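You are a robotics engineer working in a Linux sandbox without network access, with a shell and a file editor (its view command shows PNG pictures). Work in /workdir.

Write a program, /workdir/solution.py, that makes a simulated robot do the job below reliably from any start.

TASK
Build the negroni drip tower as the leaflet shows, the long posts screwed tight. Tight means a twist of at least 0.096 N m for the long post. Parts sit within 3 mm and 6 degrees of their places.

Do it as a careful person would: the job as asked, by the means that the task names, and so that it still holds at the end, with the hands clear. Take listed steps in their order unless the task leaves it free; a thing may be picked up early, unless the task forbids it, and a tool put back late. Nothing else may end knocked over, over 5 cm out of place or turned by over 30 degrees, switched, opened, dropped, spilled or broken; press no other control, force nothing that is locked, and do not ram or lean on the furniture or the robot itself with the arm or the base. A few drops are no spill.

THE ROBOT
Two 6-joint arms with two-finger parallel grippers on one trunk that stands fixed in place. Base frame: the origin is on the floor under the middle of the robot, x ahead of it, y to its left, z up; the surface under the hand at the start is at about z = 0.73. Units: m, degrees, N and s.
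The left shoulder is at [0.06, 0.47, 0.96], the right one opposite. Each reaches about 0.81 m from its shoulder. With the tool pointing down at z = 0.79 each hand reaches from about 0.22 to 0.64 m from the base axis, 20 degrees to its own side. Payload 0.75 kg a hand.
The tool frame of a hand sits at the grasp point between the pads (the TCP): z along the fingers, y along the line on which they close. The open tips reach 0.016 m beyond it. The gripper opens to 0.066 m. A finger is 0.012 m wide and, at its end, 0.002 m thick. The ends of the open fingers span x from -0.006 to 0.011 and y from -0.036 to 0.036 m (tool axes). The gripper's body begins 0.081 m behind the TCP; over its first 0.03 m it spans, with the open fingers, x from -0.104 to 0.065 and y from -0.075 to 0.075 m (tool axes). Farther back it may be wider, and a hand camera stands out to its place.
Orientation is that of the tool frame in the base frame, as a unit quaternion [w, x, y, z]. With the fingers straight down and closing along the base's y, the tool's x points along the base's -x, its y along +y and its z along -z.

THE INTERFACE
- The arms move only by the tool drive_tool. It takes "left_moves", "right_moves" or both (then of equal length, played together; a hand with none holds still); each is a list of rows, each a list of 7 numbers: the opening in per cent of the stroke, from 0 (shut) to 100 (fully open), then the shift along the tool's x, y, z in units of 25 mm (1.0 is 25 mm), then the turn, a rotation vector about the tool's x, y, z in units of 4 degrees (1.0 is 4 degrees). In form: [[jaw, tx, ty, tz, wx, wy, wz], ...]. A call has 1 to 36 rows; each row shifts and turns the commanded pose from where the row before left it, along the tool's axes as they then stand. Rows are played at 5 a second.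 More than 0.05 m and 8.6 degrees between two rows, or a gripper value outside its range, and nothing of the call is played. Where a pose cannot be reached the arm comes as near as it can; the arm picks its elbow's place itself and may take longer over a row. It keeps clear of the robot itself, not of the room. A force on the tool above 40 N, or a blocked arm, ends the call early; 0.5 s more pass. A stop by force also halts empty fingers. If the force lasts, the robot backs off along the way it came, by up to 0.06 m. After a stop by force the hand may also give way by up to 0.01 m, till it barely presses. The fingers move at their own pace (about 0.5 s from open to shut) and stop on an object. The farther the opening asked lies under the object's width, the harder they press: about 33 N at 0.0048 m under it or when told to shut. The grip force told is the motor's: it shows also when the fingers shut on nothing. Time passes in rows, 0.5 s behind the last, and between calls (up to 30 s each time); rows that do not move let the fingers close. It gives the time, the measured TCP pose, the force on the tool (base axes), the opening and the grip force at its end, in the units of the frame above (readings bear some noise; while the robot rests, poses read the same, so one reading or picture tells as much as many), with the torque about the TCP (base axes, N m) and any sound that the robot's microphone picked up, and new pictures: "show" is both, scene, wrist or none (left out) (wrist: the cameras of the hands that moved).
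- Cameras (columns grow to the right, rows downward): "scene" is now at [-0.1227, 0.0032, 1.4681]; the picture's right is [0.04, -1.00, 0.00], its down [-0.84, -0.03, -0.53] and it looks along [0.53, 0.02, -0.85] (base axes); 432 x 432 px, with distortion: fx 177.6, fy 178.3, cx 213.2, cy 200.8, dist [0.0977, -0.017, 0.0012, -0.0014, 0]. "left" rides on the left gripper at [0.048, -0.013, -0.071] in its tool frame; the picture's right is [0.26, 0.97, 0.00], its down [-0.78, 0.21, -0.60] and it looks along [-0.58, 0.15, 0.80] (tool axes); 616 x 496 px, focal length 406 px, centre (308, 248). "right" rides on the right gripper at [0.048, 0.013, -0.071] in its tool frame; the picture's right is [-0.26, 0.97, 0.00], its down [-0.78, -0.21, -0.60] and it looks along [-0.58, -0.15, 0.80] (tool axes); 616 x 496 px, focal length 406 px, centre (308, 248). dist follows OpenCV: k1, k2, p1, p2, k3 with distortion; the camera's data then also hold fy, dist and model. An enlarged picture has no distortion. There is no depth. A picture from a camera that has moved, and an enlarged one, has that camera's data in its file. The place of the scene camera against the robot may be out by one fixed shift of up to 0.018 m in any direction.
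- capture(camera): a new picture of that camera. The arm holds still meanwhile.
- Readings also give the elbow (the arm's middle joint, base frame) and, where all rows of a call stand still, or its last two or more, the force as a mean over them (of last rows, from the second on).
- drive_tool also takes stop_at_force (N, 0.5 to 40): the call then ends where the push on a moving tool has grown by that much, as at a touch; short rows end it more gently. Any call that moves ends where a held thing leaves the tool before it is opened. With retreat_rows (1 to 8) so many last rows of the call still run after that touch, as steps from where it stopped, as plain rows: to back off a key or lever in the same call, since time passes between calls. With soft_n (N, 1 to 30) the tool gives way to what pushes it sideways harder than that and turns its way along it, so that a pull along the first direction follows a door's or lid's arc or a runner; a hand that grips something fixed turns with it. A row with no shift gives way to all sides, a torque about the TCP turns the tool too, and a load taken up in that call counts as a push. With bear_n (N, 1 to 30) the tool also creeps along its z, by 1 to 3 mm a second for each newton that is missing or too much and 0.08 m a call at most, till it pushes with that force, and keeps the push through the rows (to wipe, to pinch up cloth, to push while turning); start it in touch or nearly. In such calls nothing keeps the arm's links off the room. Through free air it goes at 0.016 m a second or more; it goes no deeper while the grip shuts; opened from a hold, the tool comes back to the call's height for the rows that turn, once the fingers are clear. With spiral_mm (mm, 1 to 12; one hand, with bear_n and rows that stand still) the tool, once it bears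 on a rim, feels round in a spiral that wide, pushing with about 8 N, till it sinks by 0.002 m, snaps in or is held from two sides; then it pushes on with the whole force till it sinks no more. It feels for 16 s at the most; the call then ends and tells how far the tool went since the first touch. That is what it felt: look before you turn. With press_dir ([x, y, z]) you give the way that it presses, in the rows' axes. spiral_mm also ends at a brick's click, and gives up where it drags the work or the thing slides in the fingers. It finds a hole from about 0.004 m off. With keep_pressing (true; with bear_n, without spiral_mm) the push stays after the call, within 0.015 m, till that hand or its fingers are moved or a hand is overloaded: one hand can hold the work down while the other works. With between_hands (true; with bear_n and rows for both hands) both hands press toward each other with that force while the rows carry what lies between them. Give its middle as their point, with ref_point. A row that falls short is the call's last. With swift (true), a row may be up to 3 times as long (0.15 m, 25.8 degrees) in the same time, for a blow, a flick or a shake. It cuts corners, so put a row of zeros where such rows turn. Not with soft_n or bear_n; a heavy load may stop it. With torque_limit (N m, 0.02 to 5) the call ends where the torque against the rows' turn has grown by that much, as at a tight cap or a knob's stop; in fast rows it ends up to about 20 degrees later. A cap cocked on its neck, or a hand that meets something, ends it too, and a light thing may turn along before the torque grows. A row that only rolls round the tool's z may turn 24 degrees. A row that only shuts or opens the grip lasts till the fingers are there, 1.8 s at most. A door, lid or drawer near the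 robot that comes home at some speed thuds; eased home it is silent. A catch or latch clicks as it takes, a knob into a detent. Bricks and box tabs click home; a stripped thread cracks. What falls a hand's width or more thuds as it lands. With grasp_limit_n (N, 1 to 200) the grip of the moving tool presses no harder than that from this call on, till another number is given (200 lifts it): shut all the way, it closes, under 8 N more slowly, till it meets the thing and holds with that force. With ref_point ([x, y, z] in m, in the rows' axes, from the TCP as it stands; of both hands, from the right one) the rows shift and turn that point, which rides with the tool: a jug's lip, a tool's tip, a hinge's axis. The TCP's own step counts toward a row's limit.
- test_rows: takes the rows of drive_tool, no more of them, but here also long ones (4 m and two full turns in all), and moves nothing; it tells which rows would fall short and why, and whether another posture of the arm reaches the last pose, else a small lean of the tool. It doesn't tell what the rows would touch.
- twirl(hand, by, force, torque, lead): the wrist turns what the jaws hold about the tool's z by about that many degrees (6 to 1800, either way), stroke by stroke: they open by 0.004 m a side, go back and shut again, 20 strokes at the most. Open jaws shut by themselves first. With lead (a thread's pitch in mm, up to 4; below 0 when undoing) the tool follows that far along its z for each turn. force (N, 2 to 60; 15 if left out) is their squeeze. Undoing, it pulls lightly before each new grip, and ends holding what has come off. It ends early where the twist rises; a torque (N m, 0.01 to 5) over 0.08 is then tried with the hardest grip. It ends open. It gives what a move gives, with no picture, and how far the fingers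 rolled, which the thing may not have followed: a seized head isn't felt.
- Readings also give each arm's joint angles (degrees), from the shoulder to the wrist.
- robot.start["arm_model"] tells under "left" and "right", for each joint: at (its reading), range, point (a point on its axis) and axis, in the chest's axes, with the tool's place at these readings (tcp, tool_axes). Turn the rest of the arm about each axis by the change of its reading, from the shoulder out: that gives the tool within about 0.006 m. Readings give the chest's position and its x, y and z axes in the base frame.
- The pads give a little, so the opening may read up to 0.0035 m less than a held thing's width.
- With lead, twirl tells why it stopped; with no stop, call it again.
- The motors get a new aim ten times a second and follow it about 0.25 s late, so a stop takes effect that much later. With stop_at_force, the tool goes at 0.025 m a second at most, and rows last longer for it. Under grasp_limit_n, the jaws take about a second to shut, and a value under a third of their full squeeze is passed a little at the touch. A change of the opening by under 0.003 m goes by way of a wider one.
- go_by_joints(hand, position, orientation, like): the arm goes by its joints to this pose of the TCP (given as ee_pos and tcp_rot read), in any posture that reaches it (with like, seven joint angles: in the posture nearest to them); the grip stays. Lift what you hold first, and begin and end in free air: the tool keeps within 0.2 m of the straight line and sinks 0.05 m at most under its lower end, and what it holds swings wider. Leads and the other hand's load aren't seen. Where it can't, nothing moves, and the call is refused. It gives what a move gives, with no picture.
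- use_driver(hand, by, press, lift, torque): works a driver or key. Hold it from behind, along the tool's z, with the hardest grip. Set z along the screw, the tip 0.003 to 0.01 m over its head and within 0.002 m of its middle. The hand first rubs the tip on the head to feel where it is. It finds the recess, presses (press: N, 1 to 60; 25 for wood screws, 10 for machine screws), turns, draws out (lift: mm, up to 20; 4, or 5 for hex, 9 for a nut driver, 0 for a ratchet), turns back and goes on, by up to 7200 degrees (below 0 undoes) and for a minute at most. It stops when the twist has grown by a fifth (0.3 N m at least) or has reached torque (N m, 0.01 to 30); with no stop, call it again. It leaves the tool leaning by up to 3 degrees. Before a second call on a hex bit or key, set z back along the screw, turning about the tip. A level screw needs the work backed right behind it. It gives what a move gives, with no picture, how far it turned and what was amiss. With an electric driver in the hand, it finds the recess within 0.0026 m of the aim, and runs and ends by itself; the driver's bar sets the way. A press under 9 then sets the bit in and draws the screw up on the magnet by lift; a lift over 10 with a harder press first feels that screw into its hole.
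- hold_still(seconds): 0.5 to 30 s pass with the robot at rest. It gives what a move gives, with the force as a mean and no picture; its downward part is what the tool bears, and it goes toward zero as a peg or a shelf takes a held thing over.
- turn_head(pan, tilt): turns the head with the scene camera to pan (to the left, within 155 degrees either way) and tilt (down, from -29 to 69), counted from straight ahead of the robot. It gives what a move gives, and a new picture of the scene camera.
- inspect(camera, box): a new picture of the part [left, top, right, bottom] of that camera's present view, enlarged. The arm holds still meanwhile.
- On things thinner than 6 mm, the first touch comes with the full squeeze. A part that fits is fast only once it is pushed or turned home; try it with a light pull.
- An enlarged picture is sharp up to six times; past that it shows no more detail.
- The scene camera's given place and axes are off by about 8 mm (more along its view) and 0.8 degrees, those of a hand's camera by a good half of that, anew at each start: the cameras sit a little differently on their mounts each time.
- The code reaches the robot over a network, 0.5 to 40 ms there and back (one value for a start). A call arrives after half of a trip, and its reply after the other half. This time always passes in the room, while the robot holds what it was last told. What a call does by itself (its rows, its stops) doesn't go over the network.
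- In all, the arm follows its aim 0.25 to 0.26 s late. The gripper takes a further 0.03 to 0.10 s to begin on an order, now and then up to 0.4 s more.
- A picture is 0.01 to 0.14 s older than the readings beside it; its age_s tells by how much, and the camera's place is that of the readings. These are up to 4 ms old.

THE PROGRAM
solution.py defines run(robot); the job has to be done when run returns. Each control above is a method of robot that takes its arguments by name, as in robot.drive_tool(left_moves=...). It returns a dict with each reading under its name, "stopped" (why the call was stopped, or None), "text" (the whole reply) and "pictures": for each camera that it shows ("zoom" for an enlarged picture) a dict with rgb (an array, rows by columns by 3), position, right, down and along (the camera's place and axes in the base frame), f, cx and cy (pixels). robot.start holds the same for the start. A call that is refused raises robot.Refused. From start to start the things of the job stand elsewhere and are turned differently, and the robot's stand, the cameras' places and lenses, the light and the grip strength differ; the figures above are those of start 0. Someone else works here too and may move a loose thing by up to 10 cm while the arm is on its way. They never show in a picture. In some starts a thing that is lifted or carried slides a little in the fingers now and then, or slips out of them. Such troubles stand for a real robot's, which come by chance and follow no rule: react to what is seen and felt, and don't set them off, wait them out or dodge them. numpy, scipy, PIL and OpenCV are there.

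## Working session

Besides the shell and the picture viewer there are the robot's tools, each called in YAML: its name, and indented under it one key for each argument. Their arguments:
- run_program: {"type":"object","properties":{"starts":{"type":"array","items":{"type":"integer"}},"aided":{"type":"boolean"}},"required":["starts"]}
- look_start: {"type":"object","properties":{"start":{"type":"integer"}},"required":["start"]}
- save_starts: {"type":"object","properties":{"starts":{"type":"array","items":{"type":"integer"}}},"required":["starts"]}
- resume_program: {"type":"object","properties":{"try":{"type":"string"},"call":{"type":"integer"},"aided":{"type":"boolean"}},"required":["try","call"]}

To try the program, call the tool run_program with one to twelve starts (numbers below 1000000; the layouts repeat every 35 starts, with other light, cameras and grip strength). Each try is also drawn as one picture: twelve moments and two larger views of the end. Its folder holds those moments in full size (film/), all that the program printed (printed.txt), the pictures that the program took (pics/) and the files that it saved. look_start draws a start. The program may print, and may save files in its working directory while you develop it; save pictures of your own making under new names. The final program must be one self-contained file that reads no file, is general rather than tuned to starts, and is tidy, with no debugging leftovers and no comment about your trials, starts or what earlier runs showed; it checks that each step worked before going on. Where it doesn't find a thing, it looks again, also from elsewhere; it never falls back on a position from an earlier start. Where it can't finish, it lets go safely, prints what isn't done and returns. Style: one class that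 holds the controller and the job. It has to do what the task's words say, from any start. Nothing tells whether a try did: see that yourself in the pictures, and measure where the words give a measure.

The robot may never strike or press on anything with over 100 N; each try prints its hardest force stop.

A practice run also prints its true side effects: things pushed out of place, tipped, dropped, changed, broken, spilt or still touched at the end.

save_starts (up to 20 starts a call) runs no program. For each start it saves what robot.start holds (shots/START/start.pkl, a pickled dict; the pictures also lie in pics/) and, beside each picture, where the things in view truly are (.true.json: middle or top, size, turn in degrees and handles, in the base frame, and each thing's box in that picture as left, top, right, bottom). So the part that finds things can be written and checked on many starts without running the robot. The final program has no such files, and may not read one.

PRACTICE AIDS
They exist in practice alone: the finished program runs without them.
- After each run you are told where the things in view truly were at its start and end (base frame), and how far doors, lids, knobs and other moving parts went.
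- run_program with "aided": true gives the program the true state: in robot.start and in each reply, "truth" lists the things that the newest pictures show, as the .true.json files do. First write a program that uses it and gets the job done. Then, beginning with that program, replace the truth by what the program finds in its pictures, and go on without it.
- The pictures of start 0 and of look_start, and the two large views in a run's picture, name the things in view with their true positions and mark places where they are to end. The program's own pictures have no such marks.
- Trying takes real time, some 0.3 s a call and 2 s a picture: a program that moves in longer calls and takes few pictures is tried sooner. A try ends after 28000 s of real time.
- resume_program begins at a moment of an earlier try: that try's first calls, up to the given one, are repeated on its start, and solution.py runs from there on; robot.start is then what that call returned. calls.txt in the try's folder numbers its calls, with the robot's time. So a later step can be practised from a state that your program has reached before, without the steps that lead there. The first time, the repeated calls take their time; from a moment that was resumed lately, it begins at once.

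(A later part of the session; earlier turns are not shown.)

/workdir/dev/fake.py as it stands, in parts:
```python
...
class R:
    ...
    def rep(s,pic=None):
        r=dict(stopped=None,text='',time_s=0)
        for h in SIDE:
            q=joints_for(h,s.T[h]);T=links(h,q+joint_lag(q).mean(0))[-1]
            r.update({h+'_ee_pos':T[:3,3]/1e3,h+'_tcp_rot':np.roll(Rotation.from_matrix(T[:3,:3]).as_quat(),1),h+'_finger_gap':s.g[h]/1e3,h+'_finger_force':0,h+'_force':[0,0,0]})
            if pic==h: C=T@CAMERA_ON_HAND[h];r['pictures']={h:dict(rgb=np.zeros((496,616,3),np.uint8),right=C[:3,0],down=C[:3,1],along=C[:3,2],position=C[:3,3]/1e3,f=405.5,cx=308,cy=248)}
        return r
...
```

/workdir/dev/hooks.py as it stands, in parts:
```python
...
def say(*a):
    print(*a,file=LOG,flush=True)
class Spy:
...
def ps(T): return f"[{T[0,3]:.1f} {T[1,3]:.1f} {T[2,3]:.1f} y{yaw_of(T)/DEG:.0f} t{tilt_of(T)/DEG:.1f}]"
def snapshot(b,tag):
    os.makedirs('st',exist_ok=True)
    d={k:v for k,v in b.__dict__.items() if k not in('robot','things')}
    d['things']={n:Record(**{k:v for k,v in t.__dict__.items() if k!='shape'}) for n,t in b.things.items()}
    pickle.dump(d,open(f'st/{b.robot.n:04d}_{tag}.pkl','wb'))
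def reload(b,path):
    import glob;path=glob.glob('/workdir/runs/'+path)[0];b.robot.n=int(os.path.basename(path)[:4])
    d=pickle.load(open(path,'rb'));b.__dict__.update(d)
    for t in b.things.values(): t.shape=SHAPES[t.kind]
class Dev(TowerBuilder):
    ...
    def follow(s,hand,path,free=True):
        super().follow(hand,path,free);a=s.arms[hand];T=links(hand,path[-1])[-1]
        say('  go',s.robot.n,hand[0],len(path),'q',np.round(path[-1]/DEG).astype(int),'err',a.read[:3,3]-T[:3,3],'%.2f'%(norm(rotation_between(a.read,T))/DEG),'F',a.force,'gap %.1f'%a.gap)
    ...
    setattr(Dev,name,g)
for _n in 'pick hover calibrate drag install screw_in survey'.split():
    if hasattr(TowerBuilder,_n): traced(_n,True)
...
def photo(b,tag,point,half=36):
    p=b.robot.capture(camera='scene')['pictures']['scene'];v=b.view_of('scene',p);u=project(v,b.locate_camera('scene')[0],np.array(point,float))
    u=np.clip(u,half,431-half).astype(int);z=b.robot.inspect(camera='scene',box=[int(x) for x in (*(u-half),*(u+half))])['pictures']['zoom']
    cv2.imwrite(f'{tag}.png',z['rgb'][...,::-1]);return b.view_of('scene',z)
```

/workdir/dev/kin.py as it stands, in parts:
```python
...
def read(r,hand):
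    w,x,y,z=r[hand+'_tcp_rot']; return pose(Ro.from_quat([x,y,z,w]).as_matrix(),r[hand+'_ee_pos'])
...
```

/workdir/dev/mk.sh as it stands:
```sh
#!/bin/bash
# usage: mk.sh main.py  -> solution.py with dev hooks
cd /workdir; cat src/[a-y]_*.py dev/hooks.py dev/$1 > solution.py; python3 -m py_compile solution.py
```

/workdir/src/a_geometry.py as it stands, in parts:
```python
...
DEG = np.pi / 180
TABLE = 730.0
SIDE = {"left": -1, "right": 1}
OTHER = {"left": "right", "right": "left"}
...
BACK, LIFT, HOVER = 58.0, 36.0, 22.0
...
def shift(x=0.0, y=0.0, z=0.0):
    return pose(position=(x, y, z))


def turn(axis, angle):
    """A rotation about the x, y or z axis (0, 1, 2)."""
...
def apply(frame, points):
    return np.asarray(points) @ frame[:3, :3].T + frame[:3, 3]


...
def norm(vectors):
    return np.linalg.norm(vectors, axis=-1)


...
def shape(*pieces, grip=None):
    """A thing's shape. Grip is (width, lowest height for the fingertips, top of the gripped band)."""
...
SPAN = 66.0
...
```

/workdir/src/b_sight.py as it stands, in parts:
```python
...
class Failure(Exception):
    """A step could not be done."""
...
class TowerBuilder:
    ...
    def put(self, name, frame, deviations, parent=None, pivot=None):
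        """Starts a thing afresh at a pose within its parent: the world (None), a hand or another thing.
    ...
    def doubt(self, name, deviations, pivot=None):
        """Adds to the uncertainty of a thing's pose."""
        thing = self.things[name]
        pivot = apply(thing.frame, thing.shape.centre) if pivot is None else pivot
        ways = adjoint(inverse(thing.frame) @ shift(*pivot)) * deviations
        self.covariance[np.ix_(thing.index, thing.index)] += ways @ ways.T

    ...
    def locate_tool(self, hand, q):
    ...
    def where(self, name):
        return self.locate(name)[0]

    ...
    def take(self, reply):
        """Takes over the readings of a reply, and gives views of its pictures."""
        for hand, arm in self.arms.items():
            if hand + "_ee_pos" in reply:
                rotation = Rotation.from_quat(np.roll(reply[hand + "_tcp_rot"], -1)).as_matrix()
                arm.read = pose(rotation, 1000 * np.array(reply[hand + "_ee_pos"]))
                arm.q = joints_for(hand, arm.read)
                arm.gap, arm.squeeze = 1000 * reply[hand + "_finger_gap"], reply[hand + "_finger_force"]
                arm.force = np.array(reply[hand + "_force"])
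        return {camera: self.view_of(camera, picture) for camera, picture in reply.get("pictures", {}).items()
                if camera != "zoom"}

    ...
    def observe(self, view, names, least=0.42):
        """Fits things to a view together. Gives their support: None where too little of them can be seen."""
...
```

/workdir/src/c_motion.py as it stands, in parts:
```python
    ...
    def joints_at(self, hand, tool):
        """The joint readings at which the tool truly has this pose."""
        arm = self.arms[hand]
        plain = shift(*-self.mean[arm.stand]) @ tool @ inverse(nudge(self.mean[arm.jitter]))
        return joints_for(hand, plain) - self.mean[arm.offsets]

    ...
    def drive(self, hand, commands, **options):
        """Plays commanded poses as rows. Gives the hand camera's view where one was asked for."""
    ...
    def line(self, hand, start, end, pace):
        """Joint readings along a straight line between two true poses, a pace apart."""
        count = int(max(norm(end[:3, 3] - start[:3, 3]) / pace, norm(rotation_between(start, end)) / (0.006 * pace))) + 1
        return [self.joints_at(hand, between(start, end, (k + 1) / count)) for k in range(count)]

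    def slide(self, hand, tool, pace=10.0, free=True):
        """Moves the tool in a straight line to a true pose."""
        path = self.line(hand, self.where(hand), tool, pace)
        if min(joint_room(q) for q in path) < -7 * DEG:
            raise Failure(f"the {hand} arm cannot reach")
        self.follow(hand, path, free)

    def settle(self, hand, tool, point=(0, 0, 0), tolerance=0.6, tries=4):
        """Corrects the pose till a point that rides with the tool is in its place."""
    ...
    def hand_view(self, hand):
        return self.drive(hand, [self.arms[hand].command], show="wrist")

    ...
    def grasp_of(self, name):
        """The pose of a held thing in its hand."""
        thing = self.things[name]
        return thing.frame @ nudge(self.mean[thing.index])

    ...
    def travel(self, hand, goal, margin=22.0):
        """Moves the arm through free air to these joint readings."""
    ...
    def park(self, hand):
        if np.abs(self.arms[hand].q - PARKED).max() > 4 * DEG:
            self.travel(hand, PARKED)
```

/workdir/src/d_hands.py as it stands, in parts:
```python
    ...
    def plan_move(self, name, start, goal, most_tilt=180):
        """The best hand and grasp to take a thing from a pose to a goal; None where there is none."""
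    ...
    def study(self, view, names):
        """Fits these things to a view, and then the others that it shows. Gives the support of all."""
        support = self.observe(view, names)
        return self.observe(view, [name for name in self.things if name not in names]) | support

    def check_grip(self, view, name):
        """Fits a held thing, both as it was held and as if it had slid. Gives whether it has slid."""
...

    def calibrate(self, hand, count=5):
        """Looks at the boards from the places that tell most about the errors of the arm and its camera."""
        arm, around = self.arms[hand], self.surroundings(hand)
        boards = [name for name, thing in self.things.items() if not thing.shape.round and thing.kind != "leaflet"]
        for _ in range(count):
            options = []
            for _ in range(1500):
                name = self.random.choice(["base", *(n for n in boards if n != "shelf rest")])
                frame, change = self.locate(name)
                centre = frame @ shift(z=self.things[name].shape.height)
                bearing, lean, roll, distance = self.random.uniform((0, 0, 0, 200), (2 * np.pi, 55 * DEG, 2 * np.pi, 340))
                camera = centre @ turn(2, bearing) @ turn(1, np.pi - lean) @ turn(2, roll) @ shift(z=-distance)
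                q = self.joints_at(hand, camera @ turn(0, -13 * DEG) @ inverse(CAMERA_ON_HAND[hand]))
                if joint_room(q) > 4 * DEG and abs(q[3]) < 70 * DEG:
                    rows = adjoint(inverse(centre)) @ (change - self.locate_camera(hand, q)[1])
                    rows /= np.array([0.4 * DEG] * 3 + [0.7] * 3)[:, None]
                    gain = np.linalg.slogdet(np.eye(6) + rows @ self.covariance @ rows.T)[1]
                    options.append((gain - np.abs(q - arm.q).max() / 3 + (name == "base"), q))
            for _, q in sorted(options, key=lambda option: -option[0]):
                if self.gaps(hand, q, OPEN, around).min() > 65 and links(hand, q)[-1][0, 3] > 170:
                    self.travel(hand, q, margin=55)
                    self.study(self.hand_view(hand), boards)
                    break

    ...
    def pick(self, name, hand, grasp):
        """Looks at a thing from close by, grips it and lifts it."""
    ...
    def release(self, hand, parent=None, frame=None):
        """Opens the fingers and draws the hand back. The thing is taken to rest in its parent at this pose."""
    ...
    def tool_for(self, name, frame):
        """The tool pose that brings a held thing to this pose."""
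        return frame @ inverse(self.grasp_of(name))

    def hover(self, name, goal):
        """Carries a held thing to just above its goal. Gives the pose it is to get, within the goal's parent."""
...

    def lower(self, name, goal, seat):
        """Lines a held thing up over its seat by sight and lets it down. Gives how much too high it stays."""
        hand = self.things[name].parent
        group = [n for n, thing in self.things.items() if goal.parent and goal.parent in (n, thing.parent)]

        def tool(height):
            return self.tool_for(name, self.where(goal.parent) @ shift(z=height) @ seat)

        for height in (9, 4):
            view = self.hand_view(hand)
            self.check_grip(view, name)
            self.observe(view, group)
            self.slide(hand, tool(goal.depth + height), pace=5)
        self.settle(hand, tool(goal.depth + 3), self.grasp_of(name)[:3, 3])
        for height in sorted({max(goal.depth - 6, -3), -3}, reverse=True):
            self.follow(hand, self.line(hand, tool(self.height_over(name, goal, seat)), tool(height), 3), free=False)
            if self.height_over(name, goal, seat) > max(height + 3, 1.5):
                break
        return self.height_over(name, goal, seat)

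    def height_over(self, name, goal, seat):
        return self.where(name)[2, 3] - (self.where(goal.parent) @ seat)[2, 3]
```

```bash
cd /workdir
python3 - <<'E'
s=open('src/d_hands.py').read()
old=s[s.index("    def lower(self"):s.index("    def height_over")]
s=s.replace(old,'''    def lower(self, name, goal, seat, aside=(0, 0)):
        """Lines a held thing up over its seat by sight and lets it down. Gives how much too high it stays."""
        hand = self.things[name].parent

        def tool(height):
            return self.tool_for(name, shift(*aside, height) @ self.where(goal.parent) @ seat)

        for height in (13, 7):
            view = self.hand_view(hand)
            slid = self.check_grip(view, name)
            if goal.parent:
                self.check_tower(view)
            if slid:
                self.slide(hand, tool(goal.depth + 18), pace=5)
            self.slide(hand, tool(goal.depth + height), pace=5)
            if not goal.parent:
                break
        for height in (5, 3.5, 2.5, 2) if goal.parent else ():
            tip = self.grasp_of(name)[:3, 3]
            if height < 5 and norm((apply(tool(0), tip) - self.where(name)[:3, 3])[:2]) < 0.6:
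                break
            self.follow(hand, [self.joints_at(hand, tool(goal.depth + height))])
        for height in sorted({max(goal.depth - 6, -3), -3}, reverse=True):
            self.follow(hand, self.line(hand, tool(self.height_over(name, goal, seat)), tool(height), 3), free=False)
            if self.height_over(name, goal, seat) > max(height + 3, 1.5):
                break
        return self.height_over(name, goal, seat)

''')
s=s.replace('''    def calibrate(self''','''    def tower(self):
        return [name for name, thing in self.things.items() if "base" in (name, thing.parent)]

    def check_tower(self, view):
        """Fits the tower, which may have crept a little."""
        self.doubt("base", [0, 0, 0.3 * DEG, 0.5, 0.5, 0])
        return self.observe(view, self.tower())

    def calibrate(self''')
open('src/d_hands.py','w').write(s)
s=open('src/a_geometry.py').read()
s+='''
# The leaflet's steps: part, its place on the base (x, z), and how deep it goes in.
STEPS = [("long post 1", -SPAN, 20, 6), ("long post 2", SPAN, 20, 6), ("flask", 0, 21, 5), ("funnel", 0, 71, 16),
         ("dark shelf", 0, 141, 23), ("chamber", 0, 130, 21), ("basket", 0, 160, 27), ("spreader", 0, 191, 6),
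         ("short post 1", -SPAN, 151, 13), ("short post 2", SPAN, 151, 13), ("pale shelf", 0, 228, 21),
         ("finial 1", -SPAN, 238, 11), ("finial 2", SPAN, 238, 11), ("valve", 0, 218, 20), ("reservoir", 0, 248, 13),
         ("lid", 0, 303, 6)]
SCREWED_HOME = 14.0
'''
open('src/a_geometry.py','w').write(s)
E
cat > src/f_job.py <<'E'

    # ------------------------------------------------------------ the job

    def goal_on_tower(self, name, x, z, depth):
        """The valve's knob has to face the label's side, and the shelves lie along the base."""
        thing = self.things[name]
        yaws = [-90] if name == "valve" else range(0, 360, 15 if thing.shape.round else 180)
        return Record(parent="base", depth=depth, frames=[self.where("base") @ shift(x, 0, z) @ turn(2, yaw * DEG)
                                                          for yaw in yaws])

    def place(self, name, goal):
        """Sets a held thing into its goal and lets go of it."""
        hand = self.things[name].parent
        seat = self.hover(name, goal)
        for attempt in range(9):
            aside = 1.2 * (attempt > 1) * np.array([np.cos(2.4 * attempt), np.sin(2.4 * attempt)])
            if self.lower(name, goal, seat, aside) < (1.8 if goal.parent else 6):
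                self.release(hand, goal.parent, seat)
                return hand
            self.slide(hand, shift(z=goal.depth + 16 - self.height_over(name, goal, seat)) @ self.where(hand), free=False)
        raise Failure(f"the {name} does not go into its place")

    def move(self, name, goal):
        plan = self.plan_move(name, self.where(name), goal)
        self.pick(name, plan.hand, plan.grasp)
        hand = self.place(name, goal)
        self.study(self.hand_view(hand), [name])

    def roll(self, hand, angle, sink=0.0):
        """Turns the wrist, clockwise seen from above. Gives the twist that it then bears."""
        arm = self.arms[hand]
        count = int(abs(angle) / (23 * DEG)) + 1
        self.drive(hand, [shift(z=-sink * k / count) @ arm.command @ turn(2, angle * k / count)
                          for k in range(1, count + 1)])
        return -arm.torque @ arm.read[:3, 2]

    def screw_in(self, name, x):
        """Turns a long post home in strokes, till the pads slip on it with more than the twist asked for."""
        def upright(hand, back=0.0):
            tool = shift(*apply(self.where("base"), (x, 0, SCREWED_HOME + 115 + back))) @ turn(1, np.pi)
            return tool @ turn(2, SIDE[hand] * (-150 * DEG - self.joints_at(hand, tool)[5] * 1.0 if False else 0))

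        def start_of_stroke(hand, back=0.0):
            q = self.joints_at(hand, shift(*apply(self.where("base"), (x, 0, SCREWED_HOME + 115 + back))) @ turn(1, np.pi))
            return np.append(q[:5], -SIDE[hand] * 150 * DEG)

        hand = max(SIDE, key=lambda hand: start_of_stroke(hand, BACK)[2])
        arm, squeeze = self.arms[hand], 20.0
        self.park(OTHER[hand])
        arm.jaw = 38
        self.travel(hand, start_of_stroke(hand, BACK))
        for stroke in range(14):
            self.doubt(name, [0.4 * DEG, 0.4 * DEG, 0, 0.2, 0.2, 1.5], pivot=(x, 0, 20))
            self.doubt("base", [0, 0, 1 * DEG, 1, 1, 0])
            self.check_tower(self.hand_view(hand))
            left_over = self.grasp_of(name)[2, 3] - SCREWED_HOME
            tool = self.locate_tool(hand, start_of_stroke(hand))[0]
            if stroke == 0:
                self.slide(hand, tool, pace=8)
            self.settle(hand, tool, tolerance=0.9, tries=2)
            arm.jaw = 0
            self.drive(hand, [arm.command] * 3, grasp_limit_n=squeeze)
            self.roll(hand, 280 * DEG, sink=2)
            twist = np.mean([self.roll(hand, 4 * DEG) for _ in range(5)]) if left_over < 2.5 else 0.0
            say('twist',stroke,left_over,twist,arm.squeeze)
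            arm.jaw = 38
            self.drive(hand, [arm.command] * 2, grasp_limit_n=200)
            if twist > 0.14:
                self.put(name, shift(x, 0, SCREWED_HOME), [0.1 * DEG, 0.1 * DEG, 0, 0.15, 0.15, 0.15], "base")
                self.slide(hand, self.where(hand) @ shift(z=-BACK), free=False)
                return
            if twist > 0.09:
                squeeze += 6
            self.roll(hand, -SIDE[hand] * arm.q[5] - 150 * DEG, sink=-2)
        raise Failure(f"the {name} does not get tight")
E
python3 - <<'E'
s=open('/workdir/src/f_job.py').read()
a=s.index("        def upright");b=s.index("        def start_of_stroke")
open('/workdir/src/f_job.py','w').write(s[:a]+s[b:])
s=open('/workdir/src/b_sight.py').read()
s=s.replace('''arm.force = np.array(reply[hand + "_force"])''','''arm.force, arm.torque = np.array(reply[hand + "_force"]), np.array(reply[hand + "_torque"])''')
open('/workdir/src/b_sight.py','w').write(s)
s=open('/workdir/dev/fake.py').read()
s=s.replace("h+'_force':[0,0,0]","h+'_force':[0,0,0],h+'_torque':[0,0,.2]")
open('/workdir/dev/fake.py','w').write(s)
s=open('/workdir/dev/hooks.py').read()
s=s.replace("'pick hover","'move pick hover")
open('/workdir/dev/hooks.py','w').write(s)
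E
cat > dev/x5.py <<'E'
def spot(x,y): return Record(parent=None,depth=0,frames=[shift(x,y,TABLE)@turn(2,a*15*DEG) for a in range(24)])
def run(robot):
    b=Dev(Spy(robot));reload(b,'012*/st/*end*');b.take(robot.start);arm=b.arms['left']
    try:
        b.drive('left',[arm.command],grasp_limit_n=200)
        b.put('long post 1',shift(-SPAN,0,14),[.1*DEG,.1*DEG,0,.15,.15,.15],'base');b.slide('left',b.where('left')@shift(z=-BACK),free=False)
        for name,x,z,d in STEPS[1:]:
            if name=='spreader': b.move('reservoir',spot(470,-70))
            b.move(name,b.goal_on_tower(name,x,z,d));say('RESTS',name,ps(b.grasp_of(name)))
            if 'long' in name: b.screw_in(name,x)
        for h in SIDE: b.park(h)
    except Exception: say(traceback.format_exc());print(traceback.format_exc()[-600:])
    snapshot(b,'end');photo(b,'end',b.where('base')[:3,3]+(0,0,150),45)
E
dev/mk.sh x5.py; tail -1 runs/012_start0/calls.txt; ls runs/012_start0/st
```

```text
280 549.1 s drive_tool
0280_end.pkl
```

resume_program:
  try: "012_start0"
  call: 280
  aided: true

```text
start 0: the program ran to its end; ended at 951 s after 214 calls; force stops 0; side effects: none; picture: runs/013_start0/film.png
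truly, at the start (base frame, m): tower base middle [0.473, 0.101, 0.743], turned -85.0 degrees; short post middle [0.631, 0.309, 0.801], turned -54.0 degrees; short post middle [0.666, 0.26, 0.801], turned -54.0 degrees; finial middle [0.61, -0.011, 0.743], turned -127.0 degrees; dark shelf middle [0.347, 0.346, 0.749], turned -74.0 degrees; pale shelf middle [0.443, 0.374, 0.749], turned -74.0 degrees; flask middle [0.365, -0.161, 0.763], turned -113.0 degrees; copper funnel middle [0.337, 0.087, 0.746], turned 45.0 degrees; infusion chamber middle [0.458, -0.154, 0.758], turned -106.0 degrees; peel basket middle [0.343, -0.08, 0.748], turned 8.0 degrees; drip spreader middle [0.593, 0.09, 0.738], turned -141.0 degrees; drip valve middle [0.317, -0.379, 0.751], turned 86.0 degrees; reservoir middle [0.61, 0.1, 0.775], turned -167.0 degrees; reservoir lid middle [0.469, -0.413, 0.743], turned 72.0 degrees; long post middle [0.562, 0.406, 0.815], turned 126.0 degrees; long post middle [0.597, 0.358, 0.815], turned 126.0 degrees
truly, at the end (base frame, m): tower base middle [0.366, 0.044, 0.743], turned -87.0 degrees; short post middle [0.631, 0.309, 0.801], turned -54.0 degrees; finial middle [0.381, -0.329, 0.743], turned 52.0 degrees; short post middle [0.666, 0.26, 0.801], turned -54.0 degrees; finial middle [0.61, -0.011, 0.743], turned -127.0 degrees; dark shelf middle [0.366, 0.044, 0.873], turned -87.0 degrees; pale shelf middle [0.443, 0.374, 0.749], turned -74.0 degrees; flask middle [0.367, 0.045, 0.783], turned -65.0 degrees; copper funnel middle [0.367, 0.046, 0.816], turned -117.0 degrees; infusion chamber middle [0.365, 0.044, 0.886], turned -118.0 degrees; peel basket middle [0.365, 0.043, 0.905], turned -63.0 degrees; drip spreader middle [0.593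, 0.09, 0.738], turned -141.0 degrees; drip valve middle [0.317, -0.379, 0.751], turned 86.0 degrees; reservoir middle [0.61, 0.1, 0.775], turned -167.0 degrees; reservoir lid middle [0.469, -0.413, 0.743], turned 72.0 degrees; long post middle [0.363, 0.11, 0.819], turned 89.0 degrees
Traceback (most recent call last):
  File "solution.py", line 1276, in run
    if name=='spreader': b.move('reservoir',spot(470,-70))
                         ~~~~~~^^^^^^^^^^^^^^^^^^^^^^^^^^^
  File "solution.py", line 1254, in g
    try: r=f(s,*a,**k)
           ~^^^^^^^^^^
  File "solution.py", line 1151, in move
    self.pick(name, plan.hand, plan.grasp)
                    ^^^^^^^^^
AttributeError: 'NoneType' object has no attribute 'hand'
```

```bash
cd /workdir; d=$(ls -d runs/*|tail -1); grep -v "^  go\|^  see\|^check_grip\|check_grip False\|^hover\|^release\|^lower\|^plan_move" $d/log.txt | cut -c1-200
```

```text
move['long post 2'] call 282 t=551.8
 plan (np.float64(0.2), 'left', 10) 0.1s
pick['long post 2', 'left'] call 282 t=551.8
 =lower 0.2217236680098722
RESTS long post 2 [65.6 -0.1 20.0 y45 t0.2]
screw_in['long post 2', 66.0] call 308 t=594.9
twist 0 6.069168446290625 0.0 19.7
twist 1 6.137746528395446 0.0 18.6
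twist 2 5.101065984357717 0.0 17.2
twist 3 4.374919605263937 0.0 19.7
twist 4 3.347696751949936 0.0 19.5
twist 5 2.450676404631107 0.00895272114091292 17.0
twist 6 1.0157749287119717 0.15485225970450484 18.7
move['flask'] call 369 t=707.0
 plan (np.float64(9.0), 'right', 40) 0.3s
pick['flask', 'right'] call 369 t=707.0
 =check_grip True
 =lower -0.633760111059587
RESTS flask [-0.4 0.1 20.3 y135 t0.2]
move['funnel'] call 389 t=747.2
 plan (np.float64(3.1), 'right', 10) 0.2s
pick['funnel', 'right'] call 389 t=747.2
 =lower -1.1267312314669198
RESTS funnel [-1.0 0.3 70.5 y-75 t0.2]
move['dark shelf'] call 412 t=793.3
 plan (np.float64(1.0), 'left', 0) 0.0s
pick['dark shelf', 'left'] call 412 t=793.3
 =lower -1.5304487218904796
RESTS dark shelf [-0.5 -0.2 139.4 y0 t0.8]
move['chamber'] call 439 t=849.0
 plan (np.float64(1.0), 'right', 20) 0.1s
pick['chamber', 'right'] call 439 t=849.0
 =lower -0.3325864172463753
RESTS chamber [-0.0 0.1 130.0 y75 t0.0]
move['basket'] call 465 t=902.3
 plan (np.float64(2.6), 'right', 20) 0.1s
pick['basket', 'right'] call 465 t=902.3
 =check_grip True
 =lower -2.489922373820832
RESTS basket [0.7 -0.6 159.6 y15 t0.2]
move['reservoir'] call 492 t=950.2
 plan None 0.2s
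Traceback (most recent call last):
  File "solution.py", line 1276, in run
    if name=='spreader': b.move('reservoir',spot(470,-70))
                         ~~~~~~^^^^^^^^^^^^^^^^^^^^^^^^^^^
  File "solution.py", line 1254, in g
    try: r=f(s,*a,**k)
           ~^^^^^^^^^^
  File "solution.py", line 1151, in move
    self.pick(name, plan.hand, plan.grasp)
                    ^^^^^^^^^
AttributeError: 'NoneType' object has no attribute 'hand'
```

```bash
cd /workdir && ls && wc -l src/* dev/* && cat src/a_geometry.py
```

```text
__pycache__
dev
pics
runs
shots
solution.py
src
start0
   348 src/a_geometry.py
   382 src/b_sight.py
   177 src/c_motion.py
   219 src/d_hands.py
    71 src/f_job.py
    41 dev/cal1.py
    47 dev/cal2.py
    47 dev/cal2b.py
    13 dev/cal3.py
    34 dev/cal4.py
    40 dev/e1.py
    20 dev/e2.py
    54 dev/e3.py
    24 dev/e4.py
    27 dev/fake.py
    32 dev/fing.py
    14 dev/fr1.py
     7 dev/fr2.py
    15 dev/fr3.py
    17 dev/grip2.py
    71 dev/hooks.py
    48 dev/kin.py
    27 dev/lib.py
     3 dev/mk.sh
     7 dev/ov.py
    17 dev/plot.py
    27 dev/pnp0.py
    24 dev/prof.py
    13 dev/show3.py
     7 dev/show4.py
    18 dev/t1.py
    18 dev/t2.py
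    10 dev/t3.py
    23 dev/t4.py
    47 dev/vis.py
    17 dev/x1.py
    24 dev/x2.py
    17 dev/x3.py
    20 dev/x4.py
    13 dev/x5.py
  2080 total
"""Builds the negroni drip tower.

Lengths are in millimetres and angles in radians unless a name says otherwise.
Poses are 4 x 4 matrices. One Kalman filter holds the errors of the arms and
cameras together with the poses of all things; it is fed by fitting the outlines
of the known shapes to the pictures.
"""
import itertools
from copy import copy
from types import SimpleNamespace as Record

import cv2
import numpy as np
from scipy.linalg import block_diag
from scipy.spatial import ConvexHull
from scipy.spatial.transform import Rotation

DEG = np.pi / 180
TABLE = 730.0
SIDE = {"left": -1, "right": 1}
OTHER = {"left": "right", "right": "left"}
UP = np.array([0.0, 0.0, 1.0])
BAND = 1.4
BACK, LIFT, HOVER = 58.0, 36.0, 22.0
IN_HAND = [0.3 * DEG, 1.0 * DEG, 0.3 * DEG, 0.8, 0.25, 0.8]
SLID = [0.6 * DEG, 11 * DEG, 0.6 * DEG, 3.0, 0.3, 3.5]
JITTER = [0.06 * DEG] * 3 + [0.2] * 3
MODEL_ERROR = [0.1 * DEG] * 3 + [0.12] * 3


# ---------------------------------------------------------------- geometry

def pose(rotation=np.eye(3), position=(0, 0, 0)):
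    result = np.eye(4)
    result[:3, :3], result[:3, 3] = rotation, position
    return result


def shift(x=0.0, y=0.0, z=0.0):
    return pose(position=(x, y, z))


def turn(axis, angle):
    """A rotation about the x, y or z axis (0, 1, 2)."""
    i, j = (axis + 1) % 3, (axis + 2) % 3
    result = np.eye(4)
    result[i, i] = result[j, j] = np.cos(angle)
    result[j, i] = np.sin(angle)
    result[i, j] = -result[j, i]
    return result


def nudge(vector):
    """The pose given by a rotation vector and a shift."""
    return pose(cv2.Rodrigues(np.asarray(vector[:3], float))[0], vector[3:])


def inverse(frame):
    return pose(frame[:3, :3].T, -frame[:3, :3].T @ frame[:3, 3])


def apply(frame, points):
    return np.asarray(points) @ frame[:3, :3].T + frame[:3, 3]


def adjoint(frame):
    """Turns a small nudge in this frame's axes into a twist of the world."""
    rotation, (x, y, z) = frame[:3, :3], frame[:3, 3]
    result = np.zeros((6, 6))
    result[:3, :3] = result[3:, 3:] = rotation
    result[3:, :3] = np.array([[0, -z, y], [z, 0, -x], [-y, x, 0]]) @ rotation
    return result


def rotation_between(a, b):
    """The rotation vector, in world axes, that takes pose a to pose b."""
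    return Rotation.from_matrix(b[:3, :3] @ a[:3, :3].T).as_rotvec()


def between(a, b, part):
    step = Rotation.from_rotvec(rotation_between(a, b) * part).as_matrix()
    return pose(step @ a[:3, :3], a[:3, 3] + part * (b[:3, 3] - a[:3, 3]))


def norm(vectors):
    return np.linalg.norm(vectors, axis=-1)


def unit(vectors):
    return vectors / np.maximum(norm(vectors), 1e-9)[..., None]


def wrap(angle, period=2 * np.pi):
    return (angle + period / 2) % period - period / 2


def yaw_of(frame):
    return np.arctan2(frame[1, 0], frame[0, 0])


def tilt_of(frame):
    return np.arccos(np.clip(frame[2, 2], -1, 1))


def cloud(points):
    """Points with the ball that holds them."""
    centre = (points.min(0) + points.max(0)) / 2
    return Record(points=points, centre=centre, radius=norm(points - centre).max())


def hull(points):
    """A convex body: its corners, their ball and its bounding planes."""
    points = np.array(points, float)
    outside = ConvexHull(points)
    body = cloud(points[outside.vertices])
    body.planes = np.unique(outside.equations.round(4), axis=0)
    return body


def surround(clouds):
    return Record(clouds=clouds, centres=np.array([c.centre for c in clouds]), radii=np.array([c.radius for c in clouds]))


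def body_gaps(body, frame, around):
    """Distances from a convex body at this pose to the clouds near it; the first is the least."""
    near = norm(around.centres - apply(frame, body.centre)) < around.radii + body.radius + 60
    normals = body.planes[:, :3] @ frame[:3, :3].T
    limits = (body.planes[:, 3] - normals @ frame[:3, 3])[:, None]
    return sorted((normals @ around.clouds[n].points.T + limits).max(0).min() for n in np.flatnonzero(near)) or [99.0]


def cuboid(xs, ys, zs):
    return hull(list(itertools.product(xs, ys, zs)))


# ---------------------------------------------------------------- the arms

REACH = 199.7
JOINT_LOW = np.array([-100, -95, 24, -115, 14, -168]) * DEG
JOINT_HIGH = np.array([100, 64, 165, 115, 120, 168]) * DEG
PARKED = np.array([-5, -21, 114, 0, 87, 0]) * DEG
LEVERS = np.array([520, 520, 400, 150, 210, 100])
OPEN = 66.0
PAD_X, PAD_TIP = 3.5, 16.0
FINGERS = [hull([(x, side * y, z) for z, xs, ys in ((16, (-2, 9), (0, 2)), (-35, (-10.5, 23), (0, 19)),
                                                    (-81, (-17, 30), (0, 38))) for x in xs for y in ys])
           for side in (-1, 1)]
HAND = [cuboid((-30, 32), (-75, 75), (-114, -81)), cuboid((-104, -30), (-25, 25), (-140, -81)),
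        cuboid((32, 65), (-28, 28), (-100, -69)), cuboid((-32, 32), (-38, 38), (-215, -114))]
FOREARM = cuboid((-32, 32), (-42, 42), (-25, 325))
UPPER_ARM = cuboid((-35, 90), (-50, 50), (0, 335))
CAMERA_ON_HAND = {hand: turn(2, side * 14.85 * DEG) @ shift(49.7, 0, -71) @ turn(1, -36.64 * DEG) @ turn(2, np.pi / 2)
                  for hand, side in SIDE.items()}


def links(hand, q):
    """The frames behind each of the six joints; the last is the tool's."""
    side = SIDE[hand]
    steps = (shift(60, -470 * side, 960) @ turn(2, side * q[0]), turn(1, q[1]), shift(60, 0, 300) @ turn(1, q[2]),
             shift(z=300) @ turn(2, side * q[3]), turn(1, q[4]), shift(z=REACH) @ turn(2, side * q[5]))
    return list(itertools.accumulate(steps, np.matmul))


def joints_for(hand, tool):
    """Joint angles, elbow up, that come as near to this tool pose as the arm's length allows."""
    side = SIDE[hand]
    wrist = tool[:3, 3] - REACH * tool[:3, 2] - (60, -470 * side, 960)
    upper, lower, crank = np.hypot(60, 300), 300.0, np.arctan2(60, 300)
    bend = np.arccos(np.clip((wrist @ wrist - upper ** 2 - lower ** 2) / (2 * upper * lower), -1, 1))
    bearing = np.arctan2(wrist[1], wrist[0])
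    line = np.arctan2(np.hypot(wrist[0], wrist[1]), wrist[2])
    shoulder = line - np.arctan2(lower * np.sin(bend), upper + lower * np.cos(bend)) - crank
    rest = (turn(2, bearing) @ turn(1, shoulder + bend + crank)).T @ tool
    return np.array([side * bearing, shoulder, bend + crank, side * np.arctan2(rest[1, 2], rest[0, 2]),
                     np.arccos(np.clip(rest[2, 2], -1, 1)), side * np.arctan2(rest[2, 1], -rest[2, 0])])


def joint_lag(q):
    """How far each joint comes to rest from its command after moving down (first row) or up."""
    reach = 306 * np.sin(q[1] + 0.2) + 300 * np.sin(q[1] + q[2]) + 50 * np.sin(q[1] + q[2] + q[4])
    return np.array([[0.12, 0.0043 * reach - 0.15, 0.95, 0.24, 0.3, 0.08],
                     [-0.13, 0.0006 * reach - 0.03, 0.03, -0.2, -0.24, -0.1]]) * DEG


def joint_room(q):
    """How far the nearest joint is from the end of its usable range."""
    return min((q - JOINT_LOW).min(), (JOINT_HIGH - q).min())


# ---------------------------------------------------------------- shapes

GRID = 0.25


def turned(profile, creases=(), bands=None, frame=np.eye(4)):
    """A solid of revolution. Creases are visible circles (radius, height); glass has painted bands."""
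    profile = np.array(profile, float)
    radius, height = profile.max(0)
    section = np.vstack([profile, profile[::-1] * (-1, 1)])
    filled = np.zeros((int((height + 16) / GRID), int((radius + 16) / GRID)), np.uint8)
    cv2.fillPoly(filled, [np.round((section + 8) / GRID).astype(np.int32)], 1)
    field = (cv2.distanceTransform(1 - filled, cv2.DIST_L2, 3) - cv2.distanceTransform(filled, cv2.DIST_L2, 3)) * GRID
    return Record(round=True, profile=profile, creases=creases, bands=bands, field=field, frame=frame)


def board(length, width, height, holes=(), frame=np.eye(4)):
    """A box lying along x, with holes (x, radius, chamfer) along its middle line."""
    return Record(round=False, size=np.array([length, width, height], float), holes=holes, bands=None, frame=frame)


def ring(radius, height, step, x=0.0):
    angles = np.linspace(0, 2 * np.pi, max(10, int(2 * np.pi * radius / step)), endpoint=False)
    cos, sin = np.cos(angles), np.sin(angles)
    return np.c_[x + radius * cos, radius * sin, 0 * cos + height], np.c_[-sin, cos, 0 * cos]


def stroke(start, end, step):
    start, end = np.array(start, float), np.array(end, float)
    count = max(1, int(norm(end - start) / step))
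    parts = (np.arange(count)[:, None] + 0.5) / count
    return start + parts * (end - start), np.tile(unit(end - start), (count, 1))


def turned_edges(piece, eye, step):
    """Yields points, tangents and whether they are painted bands, as seen from the eye."""
    profile, glass = piece.profile, piece.bands is not None
    normals = unit(np.diff(profile, axis=0)[:, ::-1] * (1, -1))
    distance, bearing = np.hypot(eye[0], eye[1]), np.arctan2(eye[1], eye[0])

    def facing(normal, points):
        outward = unit(points * (1, 1, 0))
        return ((normal[0] * outward + normal[1] * UP) * unit(eye - points)).sum(1)

    for radius, height in piece.creases:
        yield *ring(radius, height, step), False
    for radius, height in piece.bands or ():
        points, tangents = ring(radius, height, step)
        near = facing((1, 0), points) > -0.1
        yield points[near], tangents[near], True
    for k, ((r0, z0), (r1, z1), normal) in enumerate(zip(profile, profile[1:], normals)):
        if r0 > 0 and not glass:
            points, tangents = ring(r0, z0, step)
            outline = facing(normals[k - 1], points) * facing(normal, points) < 0
            if (r0, z0) not in piece.creases:
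                yield points[outline], tangents[outline], False
        if normal[0] > 0.3 and z1 - z0 > 2.5:
            cosine = (r0 - normal[1] / normal[0] * (eye[2] - z0)) / max(distance, 1e-6)
            for angle in bearing + np.arccos(cosine) * np.array([-1, 1]) if abs(cosine) < 1 else ():
                cos, sin = np.cos(angle), np.sin(angle)
                yield *stroke((r0 * cos, r0 * sin, z0), (r1 * cos, r1 * sin, z1), step * (1.5 if glass else 0.7)), False


def board_edges(piece, eye, step):
    length, width, height = piece.size
    corners = np.array([(1, 1), (-1, 1), (-1, -1), (1, -1)]) * (length / 2, width / 2)
    seen = [eye[1] > width / 2, eye[0] < -length / 2, eye[1] < -width / 2, eye[0] > length / 2]
    for k in range(4):
        a, b = corners[k], corners[(k + 1) % 4]
        yield *stroke((*a, height), (*b, height), step), False
        if seen[k]:
            yield *stroke((*a, 0), (*b, 0), 2 * step), False
        if seen[k] != seen[k - 1]:
            yield *stroke((*a, 0), (*a, height), step), False
    for x, radius, chamfer in piece.holes if eye[2] > height else ():
        yield *ring(radius + chamfer, height, step * (0.7 if radius < 15 else 1.6), x), False


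def distance_to(piece, points):
    """Signed distance from points (in the piece's frame) to the piece; only small values are exact."""
    if piece.round:
        rows, columns = piece.field.shape
        row = np.clip((points[..., 2] + 8) / GRID + 0.5, 0, rows - 1).astype(int)
        column = np.minimum((np.hypot(points[..., 0], points[..., 1]) + 8) / GRID + 0.5, columns - 1).astype(int)
        return piece.field[row, column]
    result = (np.abs(points - (0, 0, piece.size[2] / 2)) - piece.size / 2).max(-1)
    for x, radius, _ in piece.holes:
        result = np.maximum(result, radius - np.hypot(points[..., 0] - x, points[..., 1]))
    return result


def skin(piece, step=5.0):
    """Points spread over the piece's outside."""
    if piece.round:
        top = int(piece.profile[:, 1].argmax()) + 2
        outer = piece.profile[:top]
        levels = [a + t * (b - a) for a, b in zip(outer, outer[1:])
                  for t in np.linspace(0, 1, int(norm(b - a) / step) + 1, endpoint=False)] + [outer[-1]]
        points = np.vstack([ring(radius, height, step)[0] for radius, height in levels])
    else:
        spacing = step * (1.4 if piece.size.max() < 260 else 3)
        axes = [np.linspace(0, 1, int(size / spacing) + 2) for size in piece.size]
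        grid = np.array(list(itertools.product(*axes)))
        points = (grid[((grid == 0) | (grid == 1)).any(1)] - (0.5, 0.5, 0)) * piece.size
    return apply(piece.frame, points)


def shape(*pieces, grip=None):
    """A thing's shape. Grip is (width, lowest height for the fingertips, top of the gripped band)."""
    result, first = cloud(np.vstack([skin(piece) for piece in pieces])), pieces[0]
    result.pieces, result.grip, result.height = pieces, grip, result.points[:, 2].max()
    result.round, result.glass = first.round, first.bands is not None
    result.body = hull(np.vstack([ring(1.05 * r, z, 99)[0] for r, z in first.profile]) if first.round else result.points)
    return result


SPAN = 66.0
SHAPES = {
    "base": shape(board(200, 120, 26, [(-SPAN, 4.2, 0.6), (0, 28, 0.5), (SPAN, 4.2, 0.6)])),
    "dark shelf": shape(board(168, 54, 10, [(-SPAN, 5.5, 0.7), (0, 18, 0.7), (SPAN, 5.5, 0.7)]), grip=(54, -3, 10)),
    "pale shelf": shape(board(168, 54, 10, [(-SPAN, 5.5, 0.7), (0, 7, 0.7), (SPAN, 5.5, 0.7)]), grip=(54, -3, 10)),
    "long post": shape(turned([(0, 0), (4, 0), (4, 12), (10.3, 12), (10.3, 126), (9.5, 127), (4.8, 127), (4.8, 148),
                               (3, 150), (0, 150)], [(10.3, 12), (10.3, 126), (4.8, 148)]), grip=(20.6, 97, 126)),
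    "short post": shape(turned([(0, 13), (5, 13), (5, 0), (10.3, 0), (10.3, 76), (9.5, 77), (4.8, 77), (4.8, 96),
                                (3, 98), (0, 98)], [(10.3, 0), (10.3, 17), (10.3, 76), (4.8, 96)]), grip=(20.6, 50, 76)),
    "finial": shape(turned([(0, 13), (5, 13), (5, 0), (9, 0), (9, 19.5), (6.7, 24), (3, 26), (0, 26)],
                           [(9, 0), (9, 13)]), grip=(18, 4, 19.5)),
    "funnel": shape(turned([(0, 0), (8, 0), (8, 16), (15.5, 16), (15.5, 31.5), (15, 32), (12.5, 32), (12.5, 20),
                            (5, 18), (5, 5), (0, 5)], [(15.5, 31.5), (12.5, 32), (5, 18)]), grip=(31, 18, 31.5)),
    "basket": shape(turned([(0, 0), (20, 0), (20, 27), (23.7, 27), (23.7, 36.5), (23.2, 37), (17.5, 37), (16, 35.5),
                            (16, 28), (0, 28)], [(23.7, 36.5), (17.5, 37)]), grip=(47.4, 29.5, 36.5)),
    "spreader": shape(turned([(0, 0), (15.5, 0), (15.5, 6), (23.5, 6), (23.5, 14), (22.5, 15), (0, 15)],
                             [(23.5, 14)]), grip=(47, 8, 14)),
    "valve": shape(turned([(0, 0), (6.5, 0), (6.5, 20), (14.7, 20), (14.7, 42.3), (14, 43), (12.5, 43), (10.5, 41),
                           (10.5, 30), (0, 30)], [(14.7, 42.3), (10.5, 41)]),
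                   turned([(0, 0), (2, 0), (2, 7), (4.3, 7), (4.3, 10.3), (0, 10.3)], [(4.3, 10.3)],
                          frame=shift(14.5, 0, 24) @ turn(1, np.pi / 2)), grip=(29.4, 30, 42)),
    "lid": shape(turned([(0, 0), (23.5, 0), (23.5, 6), (27.7, 6), (27.7, 11), (26.7, 12), (7, 12), (7, 24.5),
                         (5.5, 26), (0, 26)], [(27.7, 11), (7, 12), (7, 24.5)]), grip=(14, 14.5, 24.5)),
    "flask": shape(turned([(0, 0), (27, 0), (27, 40), (24, 48), (12, 56), (12, 66), (9, 66), (0, 60)],
                          [(12, 66), (9.5, 66)], [(27.2, 17.6), (27.2, 27.6), (27.2, 37.6)]), grip=(54, 16, 40)),
    "chamber": shape(turned([(0, 0), (17.5, 0), (17.5, 21), (24, 21), (24, 57), (21, 57), (21, 22), (0, 22)],
                            [(24, 57), (21, 57)], [(24.2, 34.5), (24.2, 46.5)]), grip=(48, 33, 57)),
    "reservoir": shape(turned([(0, 0), (10, 0), (10, 13), (27, 24), (27, 61), (24, 61), (24, 25), (0, 15)],
                              [(27, 61), (24, 61)], [(27.2, 34.5), (27.2, 43.5), (27.2, 52.5)]), grip=(54, 34, 61)),
    "rack": shape(board(230, 60, 22)),
    "long block": shape(board(240, 70, 28, [(-85, 8.5, 0), (-10, 18, 0), (75, 10.5, 0)])),
    "small block": shape(board(60, 60, 28, [(0, 8, 0)])),
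    "shelf rest": shape(*(board(14, 168, 14, frame=shift(x)) for x in (-40, 40)), board(66, 14, 8)),
    "leaflet": shape(board(424, 300, 4, frame=turn(0, 60 * DEG) @ shift(y=150))),
}

# The leaflet's steps: part, its place on the base (x, z), and how deep it goes in.
STEPS = [("long post 1", -SPAN, 20, 6), ("long post 2", SPAN, 20, 6), ("flask", 0, 21, 5), ("funnel", 0, 71, 16),
         ("dark shelf", 0, 141, 23), ("chamber", 0, 130, 21), ("basket", 0, 160, 27), ("spreader", 0, 191, 6),
         ("short post 1", -SPAN, 151, 13), ("short post 2", SPAN, 151, 13), ("pale shelf", 0, 228, 21),
         ("finial 1", -SPAN, 238, 11), ("finial 2", SPAN, 238, 11), ("valve", 0, 218, 20), ("reservoir", 0, 248, 13),
         ("lid", 0, 303, 6)]
SCREWED_HOME = 14.0
```

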